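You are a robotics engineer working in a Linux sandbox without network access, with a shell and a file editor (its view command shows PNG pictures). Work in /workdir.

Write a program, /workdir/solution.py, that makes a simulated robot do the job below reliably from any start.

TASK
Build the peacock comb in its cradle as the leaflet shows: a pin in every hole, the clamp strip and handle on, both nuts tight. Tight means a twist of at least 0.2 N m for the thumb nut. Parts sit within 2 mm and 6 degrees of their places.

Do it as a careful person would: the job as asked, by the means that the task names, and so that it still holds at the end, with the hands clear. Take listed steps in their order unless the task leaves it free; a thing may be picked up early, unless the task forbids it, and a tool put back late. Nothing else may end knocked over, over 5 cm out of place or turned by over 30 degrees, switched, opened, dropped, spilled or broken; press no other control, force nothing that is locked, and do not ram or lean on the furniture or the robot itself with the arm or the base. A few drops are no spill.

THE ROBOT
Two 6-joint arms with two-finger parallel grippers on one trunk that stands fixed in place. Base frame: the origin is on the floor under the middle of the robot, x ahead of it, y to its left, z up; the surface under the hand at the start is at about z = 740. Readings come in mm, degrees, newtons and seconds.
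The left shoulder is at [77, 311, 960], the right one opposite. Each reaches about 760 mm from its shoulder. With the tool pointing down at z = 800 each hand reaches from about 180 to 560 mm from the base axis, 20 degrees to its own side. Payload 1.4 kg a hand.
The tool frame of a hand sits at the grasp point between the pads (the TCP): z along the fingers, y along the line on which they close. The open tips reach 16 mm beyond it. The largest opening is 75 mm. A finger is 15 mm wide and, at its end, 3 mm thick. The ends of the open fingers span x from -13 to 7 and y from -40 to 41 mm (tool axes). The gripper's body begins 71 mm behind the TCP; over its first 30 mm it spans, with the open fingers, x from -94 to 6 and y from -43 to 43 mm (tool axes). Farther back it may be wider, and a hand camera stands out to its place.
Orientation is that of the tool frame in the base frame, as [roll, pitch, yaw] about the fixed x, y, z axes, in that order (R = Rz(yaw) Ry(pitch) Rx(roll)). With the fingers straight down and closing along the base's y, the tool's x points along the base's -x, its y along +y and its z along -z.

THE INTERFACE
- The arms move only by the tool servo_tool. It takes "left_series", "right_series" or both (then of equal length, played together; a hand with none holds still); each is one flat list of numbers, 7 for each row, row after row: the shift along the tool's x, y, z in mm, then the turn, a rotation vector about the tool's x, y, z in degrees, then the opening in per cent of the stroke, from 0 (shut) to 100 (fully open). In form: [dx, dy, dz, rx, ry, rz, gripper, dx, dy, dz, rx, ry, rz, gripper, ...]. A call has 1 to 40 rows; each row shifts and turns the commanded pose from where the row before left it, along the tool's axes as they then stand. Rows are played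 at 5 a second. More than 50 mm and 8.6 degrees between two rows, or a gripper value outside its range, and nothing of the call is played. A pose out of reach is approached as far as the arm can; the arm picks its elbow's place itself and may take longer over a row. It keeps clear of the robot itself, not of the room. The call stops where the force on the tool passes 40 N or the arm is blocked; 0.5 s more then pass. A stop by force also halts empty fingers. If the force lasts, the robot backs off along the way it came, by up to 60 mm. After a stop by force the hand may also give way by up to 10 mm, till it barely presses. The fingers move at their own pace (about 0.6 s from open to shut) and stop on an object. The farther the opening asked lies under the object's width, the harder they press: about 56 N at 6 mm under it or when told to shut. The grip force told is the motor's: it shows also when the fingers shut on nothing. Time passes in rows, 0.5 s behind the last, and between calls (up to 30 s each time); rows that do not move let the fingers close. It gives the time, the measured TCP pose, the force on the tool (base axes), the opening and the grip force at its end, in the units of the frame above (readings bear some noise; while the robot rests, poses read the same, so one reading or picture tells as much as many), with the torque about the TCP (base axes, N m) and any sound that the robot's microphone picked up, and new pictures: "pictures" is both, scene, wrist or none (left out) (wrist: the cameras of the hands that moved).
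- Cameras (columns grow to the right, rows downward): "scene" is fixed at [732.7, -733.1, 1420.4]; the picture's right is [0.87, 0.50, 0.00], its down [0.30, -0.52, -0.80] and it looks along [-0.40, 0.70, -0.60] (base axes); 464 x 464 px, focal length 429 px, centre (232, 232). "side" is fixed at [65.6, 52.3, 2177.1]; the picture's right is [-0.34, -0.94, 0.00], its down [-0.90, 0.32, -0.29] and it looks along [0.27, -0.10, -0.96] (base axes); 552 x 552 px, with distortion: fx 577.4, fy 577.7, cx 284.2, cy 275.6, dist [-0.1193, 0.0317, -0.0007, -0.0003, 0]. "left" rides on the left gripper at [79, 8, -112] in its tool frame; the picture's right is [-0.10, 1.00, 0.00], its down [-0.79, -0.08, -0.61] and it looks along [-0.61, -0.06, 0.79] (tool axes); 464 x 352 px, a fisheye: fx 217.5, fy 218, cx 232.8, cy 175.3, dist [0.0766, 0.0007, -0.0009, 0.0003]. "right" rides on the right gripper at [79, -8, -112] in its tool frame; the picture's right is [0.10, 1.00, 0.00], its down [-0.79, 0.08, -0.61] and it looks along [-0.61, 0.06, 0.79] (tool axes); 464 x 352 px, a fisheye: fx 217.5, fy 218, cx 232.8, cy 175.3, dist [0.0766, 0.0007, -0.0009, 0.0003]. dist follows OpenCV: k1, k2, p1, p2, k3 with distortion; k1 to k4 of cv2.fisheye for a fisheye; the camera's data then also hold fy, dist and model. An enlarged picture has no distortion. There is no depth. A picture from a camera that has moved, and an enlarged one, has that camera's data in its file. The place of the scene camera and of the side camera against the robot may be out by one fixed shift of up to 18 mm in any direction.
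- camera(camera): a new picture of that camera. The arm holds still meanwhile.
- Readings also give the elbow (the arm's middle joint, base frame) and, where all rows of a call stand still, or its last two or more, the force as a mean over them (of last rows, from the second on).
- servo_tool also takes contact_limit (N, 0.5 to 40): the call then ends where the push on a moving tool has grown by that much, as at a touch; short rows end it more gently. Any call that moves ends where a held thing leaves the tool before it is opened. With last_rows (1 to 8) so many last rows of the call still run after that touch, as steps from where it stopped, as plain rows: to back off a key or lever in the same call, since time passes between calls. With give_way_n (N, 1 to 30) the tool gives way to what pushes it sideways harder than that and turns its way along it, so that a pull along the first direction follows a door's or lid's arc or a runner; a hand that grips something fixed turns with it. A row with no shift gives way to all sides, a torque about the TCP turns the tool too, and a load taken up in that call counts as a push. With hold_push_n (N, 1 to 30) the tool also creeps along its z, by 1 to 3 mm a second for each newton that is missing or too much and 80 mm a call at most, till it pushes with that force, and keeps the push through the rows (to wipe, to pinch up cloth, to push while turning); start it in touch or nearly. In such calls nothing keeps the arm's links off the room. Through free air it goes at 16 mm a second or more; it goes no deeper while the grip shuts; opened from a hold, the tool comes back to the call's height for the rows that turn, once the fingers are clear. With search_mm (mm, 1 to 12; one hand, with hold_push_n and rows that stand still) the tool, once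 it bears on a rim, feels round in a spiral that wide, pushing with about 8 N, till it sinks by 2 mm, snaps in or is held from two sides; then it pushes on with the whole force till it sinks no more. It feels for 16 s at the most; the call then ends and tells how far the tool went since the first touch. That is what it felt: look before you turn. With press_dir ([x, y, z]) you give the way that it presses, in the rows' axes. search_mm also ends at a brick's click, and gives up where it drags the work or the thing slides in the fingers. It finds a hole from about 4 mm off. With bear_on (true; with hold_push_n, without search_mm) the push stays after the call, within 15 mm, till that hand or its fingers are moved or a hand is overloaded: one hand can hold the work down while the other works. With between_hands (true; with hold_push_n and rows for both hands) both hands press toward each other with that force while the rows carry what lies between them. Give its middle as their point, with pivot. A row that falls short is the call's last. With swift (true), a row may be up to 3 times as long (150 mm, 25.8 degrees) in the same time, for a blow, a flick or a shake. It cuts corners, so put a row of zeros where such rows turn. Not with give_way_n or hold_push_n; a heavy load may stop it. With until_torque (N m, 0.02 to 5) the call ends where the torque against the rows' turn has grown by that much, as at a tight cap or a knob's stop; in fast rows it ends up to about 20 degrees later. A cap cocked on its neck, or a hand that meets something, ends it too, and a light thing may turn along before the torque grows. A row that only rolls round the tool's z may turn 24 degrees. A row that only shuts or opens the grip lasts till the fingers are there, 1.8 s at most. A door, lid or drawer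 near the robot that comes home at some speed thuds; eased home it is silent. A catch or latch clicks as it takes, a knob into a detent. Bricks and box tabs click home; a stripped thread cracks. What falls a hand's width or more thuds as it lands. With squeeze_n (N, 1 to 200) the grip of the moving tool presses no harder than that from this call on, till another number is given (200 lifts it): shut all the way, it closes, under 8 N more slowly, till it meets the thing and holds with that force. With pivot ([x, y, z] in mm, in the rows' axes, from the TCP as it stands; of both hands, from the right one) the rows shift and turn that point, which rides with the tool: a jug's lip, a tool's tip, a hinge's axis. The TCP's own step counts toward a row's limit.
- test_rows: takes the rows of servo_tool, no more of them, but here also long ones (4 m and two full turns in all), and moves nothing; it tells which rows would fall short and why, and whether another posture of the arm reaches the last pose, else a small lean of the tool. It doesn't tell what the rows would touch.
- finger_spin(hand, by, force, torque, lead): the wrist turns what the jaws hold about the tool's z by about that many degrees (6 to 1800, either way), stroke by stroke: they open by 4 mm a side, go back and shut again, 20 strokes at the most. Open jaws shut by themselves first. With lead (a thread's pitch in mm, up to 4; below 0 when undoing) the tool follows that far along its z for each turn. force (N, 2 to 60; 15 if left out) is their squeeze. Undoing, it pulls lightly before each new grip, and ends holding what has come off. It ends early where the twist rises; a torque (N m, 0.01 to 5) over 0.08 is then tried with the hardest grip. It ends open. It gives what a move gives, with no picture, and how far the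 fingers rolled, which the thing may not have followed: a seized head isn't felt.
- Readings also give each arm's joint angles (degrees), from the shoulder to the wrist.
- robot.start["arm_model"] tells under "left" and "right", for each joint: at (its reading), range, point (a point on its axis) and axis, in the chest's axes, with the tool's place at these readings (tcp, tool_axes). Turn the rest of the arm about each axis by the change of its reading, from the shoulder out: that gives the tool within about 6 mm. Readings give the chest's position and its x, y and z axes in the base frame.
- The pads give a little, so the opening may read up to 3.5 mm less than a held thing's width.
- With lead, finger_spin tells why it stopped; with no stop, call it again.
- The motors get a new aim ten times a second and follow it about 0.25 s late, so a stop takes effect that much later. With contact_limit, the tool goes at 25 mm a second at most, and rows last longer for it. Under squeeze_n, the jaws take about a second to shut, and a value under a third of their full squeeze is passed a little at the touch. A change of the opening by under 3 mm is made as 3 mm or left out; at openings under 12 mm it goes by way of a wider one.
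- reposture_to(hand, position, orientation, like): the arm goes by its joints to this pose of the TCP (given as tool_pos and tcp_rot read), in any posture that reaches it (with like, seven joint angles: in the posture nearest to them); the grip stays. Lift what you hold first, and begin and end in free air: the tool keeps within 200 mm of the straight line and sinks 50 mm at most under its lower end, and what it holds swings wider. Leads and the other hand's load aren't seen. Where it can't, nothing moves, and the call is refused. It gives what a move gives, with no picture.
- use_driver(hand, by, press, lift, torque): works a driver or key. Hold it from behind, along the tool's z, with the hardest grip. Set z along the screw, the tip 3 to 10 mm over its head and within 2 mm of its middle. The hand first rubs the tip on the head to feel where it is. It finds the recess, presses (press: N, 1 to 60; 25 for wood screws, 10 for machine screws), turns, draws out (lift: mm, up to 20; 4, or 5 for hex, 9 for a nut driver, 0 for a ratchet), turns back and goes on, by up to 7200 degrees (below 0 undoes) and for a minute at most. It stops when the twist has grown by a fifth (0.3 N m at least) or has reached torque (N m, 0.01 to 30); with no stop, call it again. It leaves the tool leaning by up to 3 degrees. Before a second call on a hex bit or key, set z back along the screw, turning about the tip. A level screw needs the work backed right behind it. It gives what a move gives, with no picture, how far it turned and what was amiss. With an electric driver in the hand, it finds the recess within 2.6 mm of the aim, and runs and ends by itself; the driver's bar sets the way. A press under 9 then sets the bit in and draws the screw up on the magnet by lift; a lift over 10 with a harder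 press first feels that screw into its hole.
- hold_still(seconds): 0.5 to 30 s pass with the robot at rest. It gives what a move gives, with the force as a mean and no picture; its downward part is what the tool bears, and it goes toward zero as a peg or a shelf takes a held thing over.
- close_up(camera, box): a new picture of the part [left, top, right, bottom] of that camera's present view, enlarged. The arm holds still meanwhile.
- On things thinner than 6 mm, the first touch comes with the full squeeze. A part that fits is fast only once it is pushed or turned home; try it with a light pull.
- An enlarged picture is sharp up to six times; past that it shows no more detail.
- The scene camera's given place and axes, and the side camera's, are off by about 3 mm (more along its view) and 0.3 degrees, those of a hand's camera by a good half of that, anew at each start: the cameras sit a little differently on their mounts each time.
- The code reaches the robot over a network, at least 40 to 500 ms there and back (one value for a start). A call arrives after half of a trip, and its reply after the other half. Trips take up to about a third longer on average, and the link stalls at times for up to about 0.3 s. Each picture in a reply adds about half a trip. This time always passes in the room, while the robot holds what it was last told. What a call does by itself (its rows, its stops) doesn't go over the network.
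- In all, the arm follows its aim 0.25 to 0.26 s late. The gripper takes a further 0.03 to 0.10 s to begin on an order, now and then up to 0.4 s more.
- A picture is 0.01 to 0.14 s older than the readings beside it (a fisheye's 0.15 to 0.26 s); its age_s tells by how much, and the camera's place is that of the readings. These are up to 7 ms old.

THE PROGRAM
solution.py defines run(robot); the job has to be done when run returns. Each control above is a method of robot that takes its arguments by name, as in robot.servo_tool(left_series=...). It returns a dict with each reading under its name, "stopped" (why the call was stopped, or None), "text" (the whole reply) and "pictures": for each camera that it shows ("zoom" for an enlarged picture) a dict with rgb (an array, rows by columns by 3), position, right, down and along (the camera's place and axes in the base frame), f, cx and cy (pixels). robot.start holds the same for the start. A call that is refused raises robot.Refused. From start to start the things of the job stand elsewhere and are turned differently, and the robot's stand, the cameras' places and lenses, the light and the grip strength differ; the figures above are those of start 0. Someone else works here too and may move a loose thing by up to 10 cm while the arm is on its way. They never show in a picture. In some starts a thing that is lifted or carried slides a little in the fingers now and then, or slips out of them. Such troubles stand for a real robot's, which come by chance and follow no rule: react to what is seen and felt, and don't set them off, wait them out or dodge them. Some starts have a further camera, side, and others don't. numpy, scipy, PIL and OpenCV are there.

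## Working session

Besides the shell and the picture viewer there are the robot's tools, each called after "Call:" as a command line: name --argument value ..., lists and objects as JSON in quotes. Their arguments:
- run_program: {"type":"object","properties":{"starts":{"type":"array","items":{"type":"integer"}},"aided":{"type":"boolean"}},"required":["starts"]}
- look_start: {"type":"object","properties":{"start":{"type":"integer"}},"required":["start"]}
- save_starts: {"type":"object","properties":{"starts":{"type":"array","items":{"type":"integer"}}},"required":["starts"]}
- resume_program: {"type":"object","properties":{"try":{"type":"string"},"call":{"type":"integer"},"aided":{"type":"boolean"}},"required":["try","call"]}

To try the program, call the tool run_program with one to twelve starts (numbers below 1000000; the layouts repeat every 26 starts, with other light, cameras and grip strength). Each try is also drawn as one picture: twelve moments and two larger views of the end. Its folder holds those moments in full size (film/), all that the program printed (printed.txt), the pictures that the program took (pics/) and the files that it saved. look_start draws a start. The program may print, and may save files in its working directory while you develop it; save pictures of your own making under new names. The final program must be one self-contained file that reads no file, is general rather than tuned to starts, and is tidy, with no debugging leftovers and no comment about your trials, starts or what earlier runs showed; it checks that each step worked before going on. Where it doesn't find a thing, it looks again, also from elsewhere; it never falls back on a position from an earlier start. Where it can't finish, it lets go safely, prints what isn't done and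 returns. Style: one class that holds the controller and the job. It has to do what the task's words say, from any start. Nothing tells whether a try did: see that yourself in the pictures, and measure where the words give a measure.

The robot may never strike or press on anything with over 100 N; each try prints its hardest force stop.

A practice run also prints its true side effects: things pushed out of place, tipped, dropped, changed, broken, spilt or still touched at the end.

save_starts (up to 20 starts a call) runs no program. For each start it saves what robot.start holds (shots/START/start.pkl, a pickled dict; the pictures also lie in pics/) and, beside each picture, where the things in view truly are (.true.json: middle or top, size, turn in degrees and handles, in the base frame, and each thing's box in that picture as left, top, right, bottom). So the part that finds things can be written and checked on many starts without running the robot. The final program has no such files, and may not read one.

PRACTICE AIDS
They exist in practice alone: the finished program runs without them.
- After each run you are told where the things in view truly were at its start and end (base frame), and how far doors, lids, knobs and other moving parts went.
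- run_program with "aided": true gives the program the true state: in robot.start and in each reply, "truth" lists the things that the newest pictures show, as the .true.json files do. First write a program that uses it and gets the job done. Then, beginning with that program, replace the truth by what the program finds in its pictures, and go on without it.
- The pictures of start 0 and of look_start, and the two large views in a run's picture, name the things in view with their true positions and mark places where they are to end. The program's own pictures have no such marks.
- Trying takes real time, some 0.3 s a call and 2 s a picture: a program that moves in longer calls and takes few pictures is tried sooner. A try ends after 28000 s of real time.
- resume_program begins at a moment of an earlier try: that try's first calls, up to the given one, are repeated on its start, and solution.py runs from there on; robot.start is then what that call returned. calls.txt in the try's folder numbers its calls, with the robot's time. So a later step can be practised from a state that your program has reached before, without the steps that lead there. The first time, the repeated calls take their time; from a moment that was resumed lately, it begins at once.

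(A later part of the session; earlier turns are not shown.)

```bash
cd /workdir; ls; wc -l src/*.py exp/*.py dev_hooks.py; cat mk.sh; cat src/a_core.py src/b_kit.py
```

```text
__pycache__
base.py
dev_hooks.py
dv.py
exp
geo.py
kin.py
mk.sh
mont.py
old
pics
runs
shots
show.sh
solution.py
src
start0
sub.py
tmp
  155 src/a_core.py
  107 src/b_kit.py
  280 src/c_vision.py
  111 src/d_arm.py
  252 src/e_ctrl.py
  194 src/f_job.py
   25 exp/e1.py
   19 exp/e10.py
   22 exp/e2.py
   12 exp/e3.py
   17 exp/e4.py
   22 exp/e5.py
   21 exp/e6.py
   30 exp/e7.py
   58 exp/e8.py
   24 exp/e9.py
   70 dev_hooks.py
 1419 total
#!/bin/bash
# mk.sh [experiment file]: builds solution.py with dev hooks; mk.sh final: without
cd /workdir
if [ "$1" = final ]; then cat src/*.py > solution.py; else cat src/*.py $1 dev_hooks.py > solution.py; fi
python3 -m py_compile solution.py && wc -l solution.py
"""Builds the peacock comb: eight pins, the clamp strip, the handle and two thumb nuts.

The arms' readings are too coarse for this, so the hand cameras are used as the measure: shapes of
the kit are fitted to the edges in their pictures. All poses are 4 x 4 matrices in mm. The kit frame
has its origin on the floor under the middle of the comb bar, y along the bar and z up.
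"""
from contextlib import suppress
from functools import lru_cache
from itertools import product
from types import SimpleNamespace

import cv2
import numpy as np
from scipy.spatial import ConvexHull
from scipy.spatial.distance import cdist
from scipy.spatial.transform import Rotation

X, Y, Z = np.eye(3)
DEG = np.pi / 180


# ---------------------------------------------------------------- poses

def unit(v):
    return v / (np.linalg.norm(v, axis=-1, keepdims=True) + 1e-12)


def frame(p=(0, 0, 0), R=None):
    T = np.eye(4)
    T[:3, 3] = p
    if R is not None:
        T[:3, :3] = R
    return T


def spin(vector):
    """Rotation matrix of a rotation vector in degrees."""
    return Rotation.from_rotvec(np.asarray(vector, float) * DEG).as_matrix()


def turn_of(R):
    """Rotation vector, in degrees, of a rotation matrix."""
    return Rotation.from_matrix(R).as_rotvec() / DEG


def inv(T):
    return frame(-T[:3, :3].T @ T[:3, 3], T[:3, :3].T)


def at(T, points):
    return np.asarray(points, float) @ T[:3, :3].T + T[:3, 3]


def nudge(step, pivot):
    """The motion that turns by step[3:] about the pivot and shifts by step[:3]."""
    R = spin(step[3:])
    return frame(pivot + step[:3] - R @ pivot, R)


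def between(A, B, pivot):
    """The step that takes pose A to pose B, about the pivot."""
    D = B @ inv(A)
    return np.r_[at(D, pivot) - pivot, turn_of(D[:3, :3])]


def lean(heading, pitch):
    """Tool axes with the fingers pitched from straight down toward the heading."""
    return spin(Z * heading) @ spin(-Y * pitch) @ np.diag([-1.0, 1.0, -1.0])


def spread(shift, turn, axes=np.eye(3)):
    """Covariance of a step with these deviations along and about the given axes."""
    A = np.kron(np.eye(2), axes)
    return A @ np.diag(np.r_[np.broadcast_to(shift, 3), np.broadcast_to(turn, 3)] ** 2) @ A.T


# ---------------------------------------------------------------- shapes

UNKNOWN, MAPLE, PLY, TABLE, WALNUT, HOLE, RED, BRASS, STEEL, ROBOT = range(10)
SHADE = np.array([0, 1, 1, -1, -1, -1, -1, 0, 0, -1])


def solid(points, material, flank=None):
    """A convex solid: its face planes with their materials, and its edges cut into short pieces."""
    points = np.asarray(points, float)
    hull = ConvexHull(points)
    pieces = []
    for i, (corners, others) in enumerate(zip(hull.simplices, hull.neighbors)):
        for k, j in enumerate(others):
            m, n = hull.equations[i, :3], hull.equations[j, :3]
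            if i < j and m @ n < 0.9999:
                a, b = points[np.delete(corners, k)]
                cuts = np.linspace(a, b, int(np.linalg.norm(b - a) / 6) + 2)
                pieces += [(p, q, m, n) for p, q in zip(cuts, cuts[1:])]
    middle = (points.min(0) + points.max(0)) / 2
    planes = np.unique(hull.equations.round(5), axis=0)
    return SimpleNamespace(planes=planes, edges=np.array(pieces), points=points,
                           middle=middle, radius=np.linalg.norm(points - middle, axis=1).max(),
                           materials=np.where(planes[:, 2] > 0.9, material, flank or material))


def block(xs, ys, zs, material, flank=None):
    return solid([(x, y, z) for x in xs for y in ys for z in zs], material, flank)


def turned(profile, material, place=(0, 0, 0), axes=np.eye(3), sides=24):
    """A convex solid of revolution from (radius, height) pairs."""
    angles = np.arange(sides) * 2 * np.pi / sides
    grow = 2 / (1 + np.cos(np.pi / sides))
    points = [(grow * r * np.cos(a), grow * r * np.sin(a), z) for r, z in profile for a in angles]
    return solid(at(frame(place, axes), points), material)


def shape(solids):
    edges, points = np.concatenate([s.edges for s in solids]), np.concatenate([s.points for s in solids])
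    return SimpleNamespace(solids=solids, edges=edges, points=points, marks=np.unique(np.r_[points, edges[:, 0]], axis=0),
                           low=points.min(0), high=points.max(0))


def clearance(body, T, scene, least=20.0):
    """The least distance from a shape to the (shape, pose) pairs, if under the given one."""
    for other, S in scene:
        M = inv(S) @ T
        for a, b, motion in ((body, other, M), (other, body, inv(M))):
            marks = at(motion, a.marks)
            marks = marks[((marks > b.low - 20) & (marks < b.high + 20)).all(1)]
            for s in b.solids if len(marks) else ():
                least = min(least, (marks @ s.planes[:, :3].T + s.planes[:, 3]).max(1).min())
    return least


def cast(origin, rays, scene):
    """Distance, material and face normal where each ray first meets the (shape, pose) pairs."""
    reach = np.full(len(rays), np.inf)
    material = np.zeros(len(rays), int)
    normal = np.zeros((len(rays), 3))
    for body, T in scene:
        o, d = at(inv(T), origin), rays @ T[:3, :3]
        for s in body.solids:
            c = s.middle - o
            near = np.flatnonzero(c @ c - (d @ c) ** 2 < s.radius ** 2)
            if not len(near):
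                continue
            slope = d[near] @ s.planes[:, :3].T + 1e-12
            t = -(s.planes[:, :3] @ o + s.planes[:, 3]) / slope
            entries = np.where(slope < 0, t, -np.inf)
            enter = entries.max(1)
            hit = (enter < np.where(slope > 0, t, np.inf).min(1)) & (enter > 0) & (enter < reach[near])
            reach[near[hit]] = enter[hit]
            face = entries[hit].argmax(1)
            material[near[hit]] = s.materials[face]
            normal[near[hit]] = s.planes[face, :3] @ T[:3, :3].T
    return reach, material, normal


# ---------------------------------------------------------------- the kit's measures

TABLE_TOP, BOARD_TOP, BAR_TOP, STUD_TOP = 740.0, 753.0, 808.8, 846.3
RACK_TOP = 807.0
BOARD_X, BOARD_Y = (-180.0, 119.6), (-410.0, 410.0)
SIDES = {'left': 1, 'right': -1}
NEAR_ROW = [(-11.0, y) for y in (77.0, 33.0, -11.0, -55.0)]
FAR_ROW = [(11.0, y) for y in (55.0, 11.0, -33.0, -77.0)]
RACK_X, RACK_Y = 20.0, (200.0, 242.0, 284.0, 326.0)
STUD_Y = 108.0
PIN_HEAD, PIN_SHANK = 12.0, 50.0
STRIP_THICK, FOOT_THICK, NUT_HIGH, NUT_WIDE = 8.0, 3.0, 15.0, 26.0
GRIP_HEIGHT = 34.0


def bore(radius, x, y, z):
    return turned([(radius, -0.02), (radius, 0.02)], HOLE, (x, y, z), sides=16)


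def kit_shape():
    solids = [block(BOARD_X, BOARD_Y, (TABLE_TOP, BOARD_TOP), PLY, TABLE),
              block((-21, 21), (-125, 125), (795, BAR_TOP), MAPLE)]
    for s in (1, -1):
        solids += [block((-30, 30), (94 * s, 136 * s), (BOARD_TOP, 795), WALNUT),
                   block((-30, 30), (125.5 * s, 136 * s), (795, 803.7), WALNUT),
                   block((-30, -21.5), (94 * s, 125.5 * s), (795, 803.7), WALNUT),
                   block((21.5, 30), (94 * s, 125.5 * s), (795, 803.7), WALNUT),
                   block((8, 32), (175 * s, 351 * s), (793, RACK_TOP), WALNUT),
                   block((8, 32), (175 * s, 185 * s), (BOARD_TOP, 793), WALNUT),
                   block((8, 32), (341 * s, 351 * s), (BOARD_TOP, 793), WALNUT),
                   turned([(3, BAR_TOP), (3, 841.5), (1, STUD_TOP)], STEEL, (0, STUD_Y * s, 0), sides=16)]
    return shape(solids)


def finger_solids(gap, sections):
    """Both fingers between cross-sections, each given as its z, its front x and its thickness there."""
    def corners(side, z, front, thick):
        back = -7.1 - 0.79 * (15.3 - z)
        return [(x, side * (y + gap / 2), z) for x, t in ((front, thick), (back, min(thick, 2))) for y in (0, t)]
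    return [solid([c for section in part for c in corners(side, *section)], ROBOT) for side in (1, -1) for part in sections]


FINGER_END = [(16.1, 5.2, 1.1), (12, 7.3, 1.8), (-14.1, 7.3, 6.33)]
FINGER_ROOT = [(-14.1, 7.3, 6.33), (-66, 7.3, 28)]


@lru_cache(maxsize=None)
def hand_shape(gap):
    """The fingers, the gripper's body, the wrist and the camera, in the tool frame."""
    return shape(finger_solids(gap, (FINGER_END, FINGER_ROOT))
                 + [block((-94, 6), (-48, 48), (-101, -66), ROBOT), block((-78, -10), (-34, 34), (-200, -101), ROBOT),
                    block((6, 93), (-22, 22), (-132, -97), ROBOT)])


KIT = kit_shape()
DESK = shape([block((-240, 500), (-700, 700), (700, TABLE_TOP), TABLE)])
PIN = shape([turned([(6, 0), (6, PIN_HEAD - 0.7), (5.3, PIN_HEAD)], BRASS),
             turned([(0.25, -PIN_SHANK), (1, 4 - PIN_SHANK), (1, 0)], STEEL, sides=12)])
STRIP = shape([block((-19, 19), (-125, 125), (0, STRIP_THICK), WALNUT)]
              + [bore(3.75, 0, STUD_Y * s, STRIP_THICK) for s in (1, -1)])
HANDLE = shape([block((-11, 11), (63 * s, 121 * s), (0, FOOT_THICK), BRASS) for s in (1, -1)]
               + [block((-11, 11), (63 * s, 66 * s), (FOOT_THICK, 44), BRASS) for s in (1, -1)]
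               + [turned([(7, -63), (10, -35), (10.7, 0), (10, 35), (7, 63)], RED, (0, 0, GRIP_HEIGHT), spin(X * 90))]
               + [bore(3.5, 0, STUD_Y * s, FOOT_THICK) for s in (1, -1)])
NUT = shape([turned([(12.8, 5), (12.8, NUT_HIGH - 1), (12.2, NUT_HIGH)], BRASS, sides=32), turned([(7.5, 0), (7.5, 5)], BRASS),
             bore(3.1, 0, 0, NUT_HIGH)])



def ground(points):
    x, y = points[..., 0], points[..., 1]
    return np.where((x > BOARD_X[0]) & (x < BOARD_X[1]) & (np.abs(y) < BOARD_Y[1]), BOARD_TOP, TABLE_TOP)


def grip(point, pad, heading, pitch, roll=0.0):
    """The tool's pose against a thing when the pad point (tool frame) lies at its point."""
    R = spin(Y * roll) @ lean(heading, pitch)
    return frame(point - R @ np.asarray(pad, float), R)


def kind(name, body, width, opening, grips, entry, leads, turns, patch, tilts):
    """What is known of a part: how it shows and lies, how it can be held (with a cost for each way) and how it goes in place.

    The patch is the material, middle, length and width of what shows best; the tilts are pairs of an angle
    at which the part may lie and the number of directions in which to try that.
    """
    material, middle, *size = patch
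    rests = []
    for R in (spin(Z * a) @ spin(Y * tilt) for tilt, count in tilts for a in np.arange(count) * 360 / count):
        rests.append(frame(np.r_[-(R @ middle)[:2], -(body.points @ R[2]).min()], R))
    return SimpleNamespace(name=name, body=body, width=width, opening=opening, grips=sorted(grips, key=lambda g: g[0]),
                           entry=entry, leads=np.array(leads, float), round=turns > 2,
                           turns=[frame(R=spin(Z * a)) for a in np.arange(turns) * 360 / turns],
                           material=material, middle=middle, size=size, rests=rests)


STUDS = [(0, STUD_Y * s, 0) for s in (1, -1)]
PINS = kind('pin', PIN, 12, 26, [(((p - 36) / 12) ** 2, grip(Z * 7.5, (1.5, 0, 12), 0, p)) for p in range(24, 70, 6)],
            BAR_TOP + PIN_SHANK, [-Z * PIN_SHANK], 24, (BRASS, Z * 6, 13, 13), [(90, 24), (180, 1)])
STRIPS = kind('strip', STRIP, 38, 54, [(((p - 24) / 12) ** 2 + (y / 20) ** 2 + (d - 9) / 2, grip((0, y, 4), (0, 0, d), -90, p))
                                      for p in range(12, 43, 6) for y in (0, 15, 30) for d in (9, 13)], STUD_TOP, STUDS, 2,
              (WALNUT, Z * 4, 246, 38), [(0, 1)])
HANDLES = kind('handle', HANDLE, 20, 42, [(((p - 24) / 12) ** 2 + (y / 20) ** 2 + (r / 20) ** 2, grip((0, y, GRIP_HEIGHT), (0, 0, 6), -90, p, r))
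                                         for p in range(12, 43, 6) for y in (0, 15) for r in (-15, 0, 15)], STUD_TOP, STUDS, 2,
               (RED, Z * GRIP_HEIGHT, 124, 20), [(0, 1), (25, 2), (65, 2), (90, 2), (115, 2)])
NUTS = kind('nut', NUT, 25.6, 42, [(((p - 22) / 12) ** 2, grip(Z * 10, (1, 0, 11.5), 0, p)) for p in range(16, 66, 6)], STUD_TOP, [np.zeros(3)], 24,
            (BRASS, Z * 9, 24, 24), [(0, 1), (25, 6), (50, 10), (90, 12), (135, 6), (180, 1)])
```

```bash
cd /workdir; cat src/c_vision.py
```

```text
# ---------------------------------------------------------------- pictures

def make_view(picture):
    """A picture with its lens; its pose is the camera's as read, in the base frame."""
    axes = np.array([picture['right'], picture['down'], picture['along']], float).T
    rgb = np.asarray(picture['rgb'])[:, :, :3].astype(np.float32)
    return SimpleNamespace(
        rgb=rgb, smooth=cv2.GaussianBlur(rgb, (0, 0), 0.6), maps={},
        pose=frame(picture['position'], Rotation.from_matrix(axes).as_matrix()),
        f=np.array([picture['f'], picture.get('fy', picture['f'])], float),
        centre=np.array([picture['cx'], picture['cy']], float) - 0.5,
        lens=picture.get('model'), dist=picture.get('dist'), size=np.array(rgb.shape[1::-1]), faith=150, hidden=[])


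def project(view, points):
    """Pixels of points; those behind the camera land far outside the picture."""
    x, y, z = np.moveaxis((points - view.pose[:3, 3]) @ view.pose[:3, :3], -1, 0)
    r = np.hypot(x, y) + 1e-9
    if view.lens == 'fisheye':
        k = view.dist
        t = np.arctan2(r, z)
        seen = t < 1.0
        scale = t * (1 + t * t * (k[0] + t * t * (k[1] + t * t * (k[2] + t * t * k[3])))) / r
        x, y = x * scale, y * scale
    else:
        seen = z > r * (0.8 if view.lens else 0.2)
        z = np.where(seen, z, 1e9)
        x, y = x / z, y / z
        if view.lens:
            k1, k2, p1, p2, k3 = view.dist
            s = x * x + y * y
            scale = 1 + s * (k1 + s * (k2 + s * k3))
            x, y = (x * scale + 2 * p1 * x * y + p2 * (s + 2 * x * x),
                    y * scale + 2 * p2 * x * y + p1 * (s + 2 * y * y))
    return np.where(seen[..., None], np.stack([x, y], -1) * view.f + view.centre, -1e4)


def inside(view, pixels, margin=2):
    return ((pixels > margin) & (pixels < view.size - 1 - margin)).all(-1)


def sample(image, pixels):
    """Interpolated picture values at an array of pixels (rows by columns by 2)."""
    return cv2.remap(image, pixels.astype(np.float32), None, cv2.INTER_LINEAR, borderMode=cv2.BORDER_REPLICATE)


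def outline(view, body, T, others=(), spacing=3.0):
    """Points on the edges of a shape that should show in the view, with the kind of each edge."""
    eye = view.pose[:3, 3]
    a, b, m, n = np.moveaxis(body.edges, 1, 0)
    to_eye = at(inv(T), eye) - a
    front_m, front_n = (m * to_eye).sum(1) > 0, (n * to_eye).sum(1) > 0
    keep = (front_m != front_n) | (front_m & ((m * n).sum(1) < 0.5))
    a, b = at(T, a[keep]), at(T, b[keep])
    ua, ub = project(view, a), project(view, b)
    keep = (inside(view, ua) | inside(view, ub)) & (np.minimum(ua, ub) > -9e3).all(1)
    a, b, length = a[keep], b[keep], np.linalg.norm(ub - ua, axis=1)[keep] + 1e-9
    marks = np.arange(spacing / 2, length.sum(), spacing)
    k = np.searchsorted(np.cumsum(length), marks)
    points = b[k] + (a[k] - b[k]) * ((np.cumsum(length)[k] - marks) / length[k])[:, None]
    along = unit(b[k] - a[k])
    rays = unit(points - eye)
    across = unit(np.cross(rays, along))
    aside = across * 1.0 / view.f[0]
    reach, material, normal = cast(eye, unit(np.r_[rays - aside, rays + aside, rays]), [(body, T), *others])
    material, normal = material.reshape(3, -1)[:2], normal.reshape(3, -1, 3)
    visible = reach[2 * len(rays):] > np.linalg.norm(points - eye, axis=1) - 0.5
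    same = material[0] == material[1]
    fold = (normal[0] * normal[1]).sum(1) < 0.7
    sign = (SHADE[material[1]] - SHADE[material[0]]) // 2 * (SHADE[material].prod(0) != 0)
    weight = np.where(sign != 0, 1.0, np.where(same, 0.4, 0.7))
    keep = visible & (~same | fold) & inside(view, project(view, points))
    return SimpleNamespace(points=points[keep], along=along[keep], across=across[keep], sign=sign[keep],
                           weight=weight[keep], material=material.T[keep])


def normals(view, points, along, across):
    """Pixels of edge points, and the picture's direction across each edge."""
    u = project(view, points)
    t = unit(project(view, points + along * 0.1) - u)
    n = np.stack([-t[..., 1], t[..., 0]], -1)
    side = ((project(view, points + across * 0.1) - u) * n).sum(-1, keepdims=True)
    return u, n * np.sign(side)


def edge_candidates(view, line, u, n, reach, count=4):
    """The strongest steps in the picture across each edge point: offsets in pixels, and strengths."""
    offsets = np.arange(-reach - 2, reach + 2.5, 1.0)
    t = np.stack([-n[:, 1], n[:, 0]], 1)
    pixels = u[:, None] + n[:, None] * offsets[:, None]
    profile = sum(sample(view.smooth, pixels + t[:, None] * s) for s in (-1, 0, 1)) / 3
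    step = (profile[:, 2:] - profile[:, :-2]) / 2
    slope = np.where(line.sign[:, None] != 0, step.mean(2) * line.sign[:, None], np.sqrt((step ** 2).mean(2)))
    slope = np.maximum(slope, 0) * inside(view, pixels[:, 1:-1], 1)
    before, here, after = slope[:, :-2], slope[:, 1:-1], slope[:, 2:]
    contrast = here / (profile[:, 2:-2].mean(2) + 15)
    strength = np.where((here >= before) & (here > after), contrast ** 2 / (contrast ** 2 + 0.06 ** 2), 0)
    place = offsets[2:-2] + (after - before) / (2 * np.maximum(2 * here - before - after, 1e-6))
    brass = np.log((profile[..., 1] + 6) / (profile[..., 2] + 6)) + np.maximum(0, profile[..., 1] - 225) / 40
    toward = np.diff((line.material == BRASS).astype(int))
    strength *= np.where(toward != 0, 0.55 + 0.45 * np.tanh(toward * (brass[:, 4:] - brass[:, :-4]) / 0.1 - 0.5), 1)
    best = np.argsort(-strength * (1 + 0.1 * contrast), axis=1)[:, :count]
    return np.take_along_axis(np.clip(place, -99, 99), best, 1), np.take_along_axis(strength, best, 1)


def fit(views, body, T, cov, pivot=None, others=(), spacing=3.0, passes=(10, 4, 2), guess=None, starts=24):
    """Moves a shape from pose T, within the covariance, onto the edges in the views.

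    The result has the pose, its covariance, and the share of the expected edges that was found.
    """
    pivot = T[:3, 3].copy() if pivot is None else pivot
    prior, T = T, T if guess is None else guess
    stiffness = np.linalg.inv(cov + np.eye(6) * 1e-8)
    random = np.random.default_rng(0)
    result = SimpleNamespace(pose=T, cov=cov, found=0.0, count=0, support=0.0)
    for index, reach in enumerate(passes):
        rows = []
        base = between(prior, T, pivot)
        moved = pivot + base[:3]
        for view in views:
            line = outline(view, body, T, [*others, *view.hidden], spacing)
            if len(line.points):
                u, n = normals(view, line.points, line.along, line.across)
                slide = np.stack([((project(view, line.points + e * 0.05) - u) * n).sum(1) / 0.05 for e in (X, Y, Z)], 1)
                rows.append((np.c_[slide, np.cross(line.points - moved, slide) * DEG], line.weight,
                             line.weight * min(1.0, view.faith / len(u)), *edge_candidates(view, line, u, n, reach)))
        if not rows:
            return result
        J, weight, trust, place, strength = (np.concatenate(c) for c in zip(*rows))
        steps = np.zeros((1, 6))
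        if index == 0:
            tries = random.multivariate_normal(np.zeros(6), cov, starts)
            size = np.sqrt(((tries @ J.T) ** 2).mean(1, keepdims=True))
            steps = np.r_[steps, tries * np.minimum(1, 0.5 * reach / (size + 1e-9))]
        for width in np.geomspace(max(0.3 * reach, 0.8), max(0.1 * reach, 0.6), 8):
            miss = place - (steps @ J.T)[:, :, None]
            match = strength * np.exp(-0.5 * (miss / width) ** 2)
            pull = trust[:, None] * match / (match.sum(2, keepdims=True) + 0.25) / width ** 2
            H = np.einsum('mn,ni,nj->mij', pull.sum(2), J, J, optimize=True) + stiffness
            steps = np.linalg.solve(H, ((pull * place).sum(2) @ J - stiffness @ base)[:, :, None])[:, :, 0]
        total = steps + base
        score = np.log1p(match.sum(2) / 0.25) @ trust - 0.5 * ((total @ stiffness) * total).sum(1)
        best = score.argmax()
        T = nudge(steps[best], moved) @ T
        hits = match[best].max(1)
        result = SimpleNamespace(pose=T, cov=np.linalg.inv(H[best]), found=hits @ weight / weight.sum(),
                                 count=len(J), support=hits @ weight)
    return result


def edge_maps(view, blur):
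    """How near each pixel is to a step of brightness (12 directions) or of colour (12 more)."""
    if blur not in view.maps:
        level = cv2.GaussianBlur(view.rgb.mean(2), (0, 0), 1.5) + 15
        gx, gy = (cv2.Sobel(view.smooth, cv2.CV_32F, *d) / 8 / level[:, :, None] for d in ((1, 0), (0, 1)))
        steps = [gx * np.cos(a) + gy * np.sin(a) for a in np.arange(12) * np.pi / 6]
        full = np.sqrt((gx ** 2 + gy ** 2).mean(2))
        maps = []
        for step in [np.maximum(s.mean(2), 0) for s in steps] + [np.sqrt((s ** 2).mean(2)) for s in steps]:
            strength = (step ** 2 / (step ** 2 + 0.08 ** 2) * (step > 0.88 * full)).astype(np.float32)
            near = cv2.GaussianBlur(cv2.dilate(strength, np.ones((blur | 1,) * 2, np.uint8)), (0, 0), blur / 2)
            maps.append(near - 0.7 * cv2.blur(near, (8 * blur + 1,) * 2))
        view.maps[blur] = np.array(maps)
    return view.maps[blur]


def rate(view, line, motions, blur):
    """How well an outline lies on the picture's edges after each of many rigid motions."""
    scores = []
    for M in np.array_split(motions, len(motions) * len(line.points) // 200000 + 1):
        R = M[:, :3, :3].transpose(0, 2, 1)
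        u, n = normals(view, line.points @ R + M[:, None, :3, 3], line.along @ R, line.across @ R)
        angle = np.arctan2(n[..., 1], n[..., 0]) + np.pi * (line.sign < 0)
        kind = np.round(angle / (np.pi / 6)).astype(int) % 12 + 12 * (line.sign == 0)
        seen = inside(view, u)
        column, row = np.moveaxis(np.round(u).astype(int) * seen[..., None], -1, 0)
        scores.append((edge_maps(view, blur)[kind, row, column] * seen) @ line.weight)
    return np.concatenate(scores)


def search(views, body, T, cov, pivot, others=(), spacing=6.0, count=3000, blurs=(6, 4, 3), keep=4):
    """The few best poses of a shape within a wide covariance, by trying many."""
    random = np.random.default_rng(0)
    lines = [outline(v, body, T, [*others, *v.hidden], spacing) for v in views]
    steps = random.multivariate_normal(np.zeros(6), cov, count)
    for index, blur in enumerate(blurs):
        if index:
            parents = np.repeat(steps[:count // 100], 30, 0)
            steps = np.r_[steps[:count // 100], parents + random.multivariate_normal(np.zeros(6), cov, len(parents)) * 0.35 ** index]
        motions = np.tile(np.eye(4), (len(steps), 1, 1))
        motions[:, :3, :3] = spin(steps[:, 3:])
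        motions[:, :3, 3] = pivot + steps[:, :3] - motions[:, :3, :3] @ pivot
        order = np.argsort(-sum(rate(v, line, motions, blur) for v, line in zip(views, lines)))
        steps, motions = steps[order], motions[order]
    return [M @ T for M in motions[:keep]]


CELL = 3.0
FLOOR_PLAN = np.moveaxis(np.mgrid[-237:150:CELL, -540:540:CELL], 0, -1)


def tints(view, scene):
    """A picture laid flat on the work surface: where it is bare as far as known, and where a part's colour shows there."""
    points = np.dstack([FLOOR_PLAN, cv2.blur(ground(FLOOR_PLAN), (5, 5)) + 8])
    eye, pixels = view.pose[:3, 3], project(view, points)
    _, material, normal = cast(eye, unit(points - eye).reshape(-1, 3), [*scene, *view.hidden])
    material = np.where(normal[:, 2] > 0.9, material, UNKNOWN).reshape(points.shape[:2]) * inside(view, pixels)
    r, g, b = np.moveaxis(np.log(sample(view.smooth, pixels) + 6), 2, 0)
    colour = np.dstack([g - b, r - g, (r + g) / 2])
    odd, bare = np.zeros(colour.shape), np.zeros(material.shape)
    for zone in (PLY, TABLE):
        mask = cv2.erode((material == zone).astype(np.uint8), np.ones((2, 2))).astype(float)
        usual = (colour * mask[..., None]).sum((0, 1)) / (mask.sum() + 1e-9)
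        for size in (0.5, 0.35, 0.25):
            plain = mask / (1 + (np.linalg.norm((colour - usual) * (3, 3, 1), axis=2) / size) ** 4)
            usual = cv2.GaussianBlur(colour * plain[..., None], (0, 0), 12) / (cv2.GaussianBlur(plain, (0, 0), 12)[..., None] + 1e-9)
        odd += (colour - usual) * mask[..., None]
        bare += mask
    yellow, red, light = np.moveaxis(odd, 2, 0)
    shares = {BRASS: np.maximum((yellow - 0.1) / 0.35, (light - 0.15) / 0.2 * (red < 0)),
              RED: (red - yellow - 0.15) / 0.4, WALNUT: (-light - 0.2) / 0.3 * (yellow < 0.1)}
    return points, bare, {material: np.clip(share, 0, 1) for material, share in shares.items()}


def spots(view, scene, kind, count):
    """The likeliest places of a kind of part in a picture: score, the camera, a point on the ray and a heading."""
    points, bare, shares = tints(view, scene)
    length, width = kind.size
    n = int(length / CELL / 2) + 4
    cells = np.moveaxis(np.mgrid[-n:n + 1, -n:n + 1], 0, -1) * CELL
    headings = [0] if kind.round else range(0, 180, 4)
    scores = []
    for heading in headings:
        x, y = np.moveaxis(cells @ spin(Z * heading)[:2, :2], -1, 0)
        beyond = np.hypot(x, np.maximum(np.abs(y) - (length - width) / 2, 0)) - width / 2
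        core, seen, rim = (cv2.filter2D(image, -1, mask / mask.sum(), borderType=cv2.BORDER_CONSTANT) for image, mask in (
            (shares[kind.material], beyond < 0), (bare, beyond < 0), (shares[kind.material], (beyond > 5) & (beyond < 11))))
        scores.append(core / (0.25 + 0.75 * seen) - rim)
    best, heading, result = np.max(scores, 0), np.argmax(scores, 0), []
    for _ in range(count):
        k = np.unravel_index(best.argmax(), best.shape)
        result.append(SimpleNamespace(score=best[k], eye=view.pose[:3, 3], point=points[k], heading=headings[heading[k]]))
        best[np.linalg.norm(points - points[k], axis=2) < 10 + length / 2] = 0
    return result


def rest_poses(kind, spot):
    """The ways in which a part may lie with its patch on a spot's ray."""
    poses = []
    for rest in kind.rests:
        level = ground(spot.point)
        ray = spot.point - spot.eye
        middle = spot.eye + ray * (level + at(rest, kind.middle)[2] - spot.eye[2]) / ray[2]
        poses.append(frame((*middle[:2], level), spin(Z * spot.heading)) @ rest)
    return poses


def fit_part(views, kind, T, cov, others, pivot=None, passes=(30, 10, 4), guess=None):
    """Fits a part, leaving out the turn about its own axis if it is round."""
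    if kind.round:
        flat = np.eye(6)
        flat[3:, 3:] -= np.outer(T[:3, 2], T[:3, 2])
        cov = flat @ cov @ flat
    return fit(views, kind.body, T, cov, at(T, kind.middle) if pivot is None else pivot, others, 4, passes, guess)


def fit_any(views, kind, poses, shift, others):
    """The best fit of a resting part from several rough poses."""
    def attempt(T, passes, guess=None):
        cov = spread(shift, 10) if kind.round else spread(shift, (3, 10, 3), T[:3, :3])
        seen = fit_part(views, kind, T, cov, others, passes=passes, guess=guess)
        afloat = clearance(kind.body, seen.pose, others)
        seen.merit = seen.found / (1 + (max(0, abs(afloat) - 1) / 4) ** 2)
        return seen
    rough = sorted(((attempt(T, (30, 10)), T) for T in poses), key=lambda pair: -pair[0].merit)
    ALL[:] = sorted((attempt(T, (10, 4, 4), seen.pose) for seen, T in rough[:8]), key=lambda seen: -seen.merit)
    return ALL[0]
ALL=[]
```

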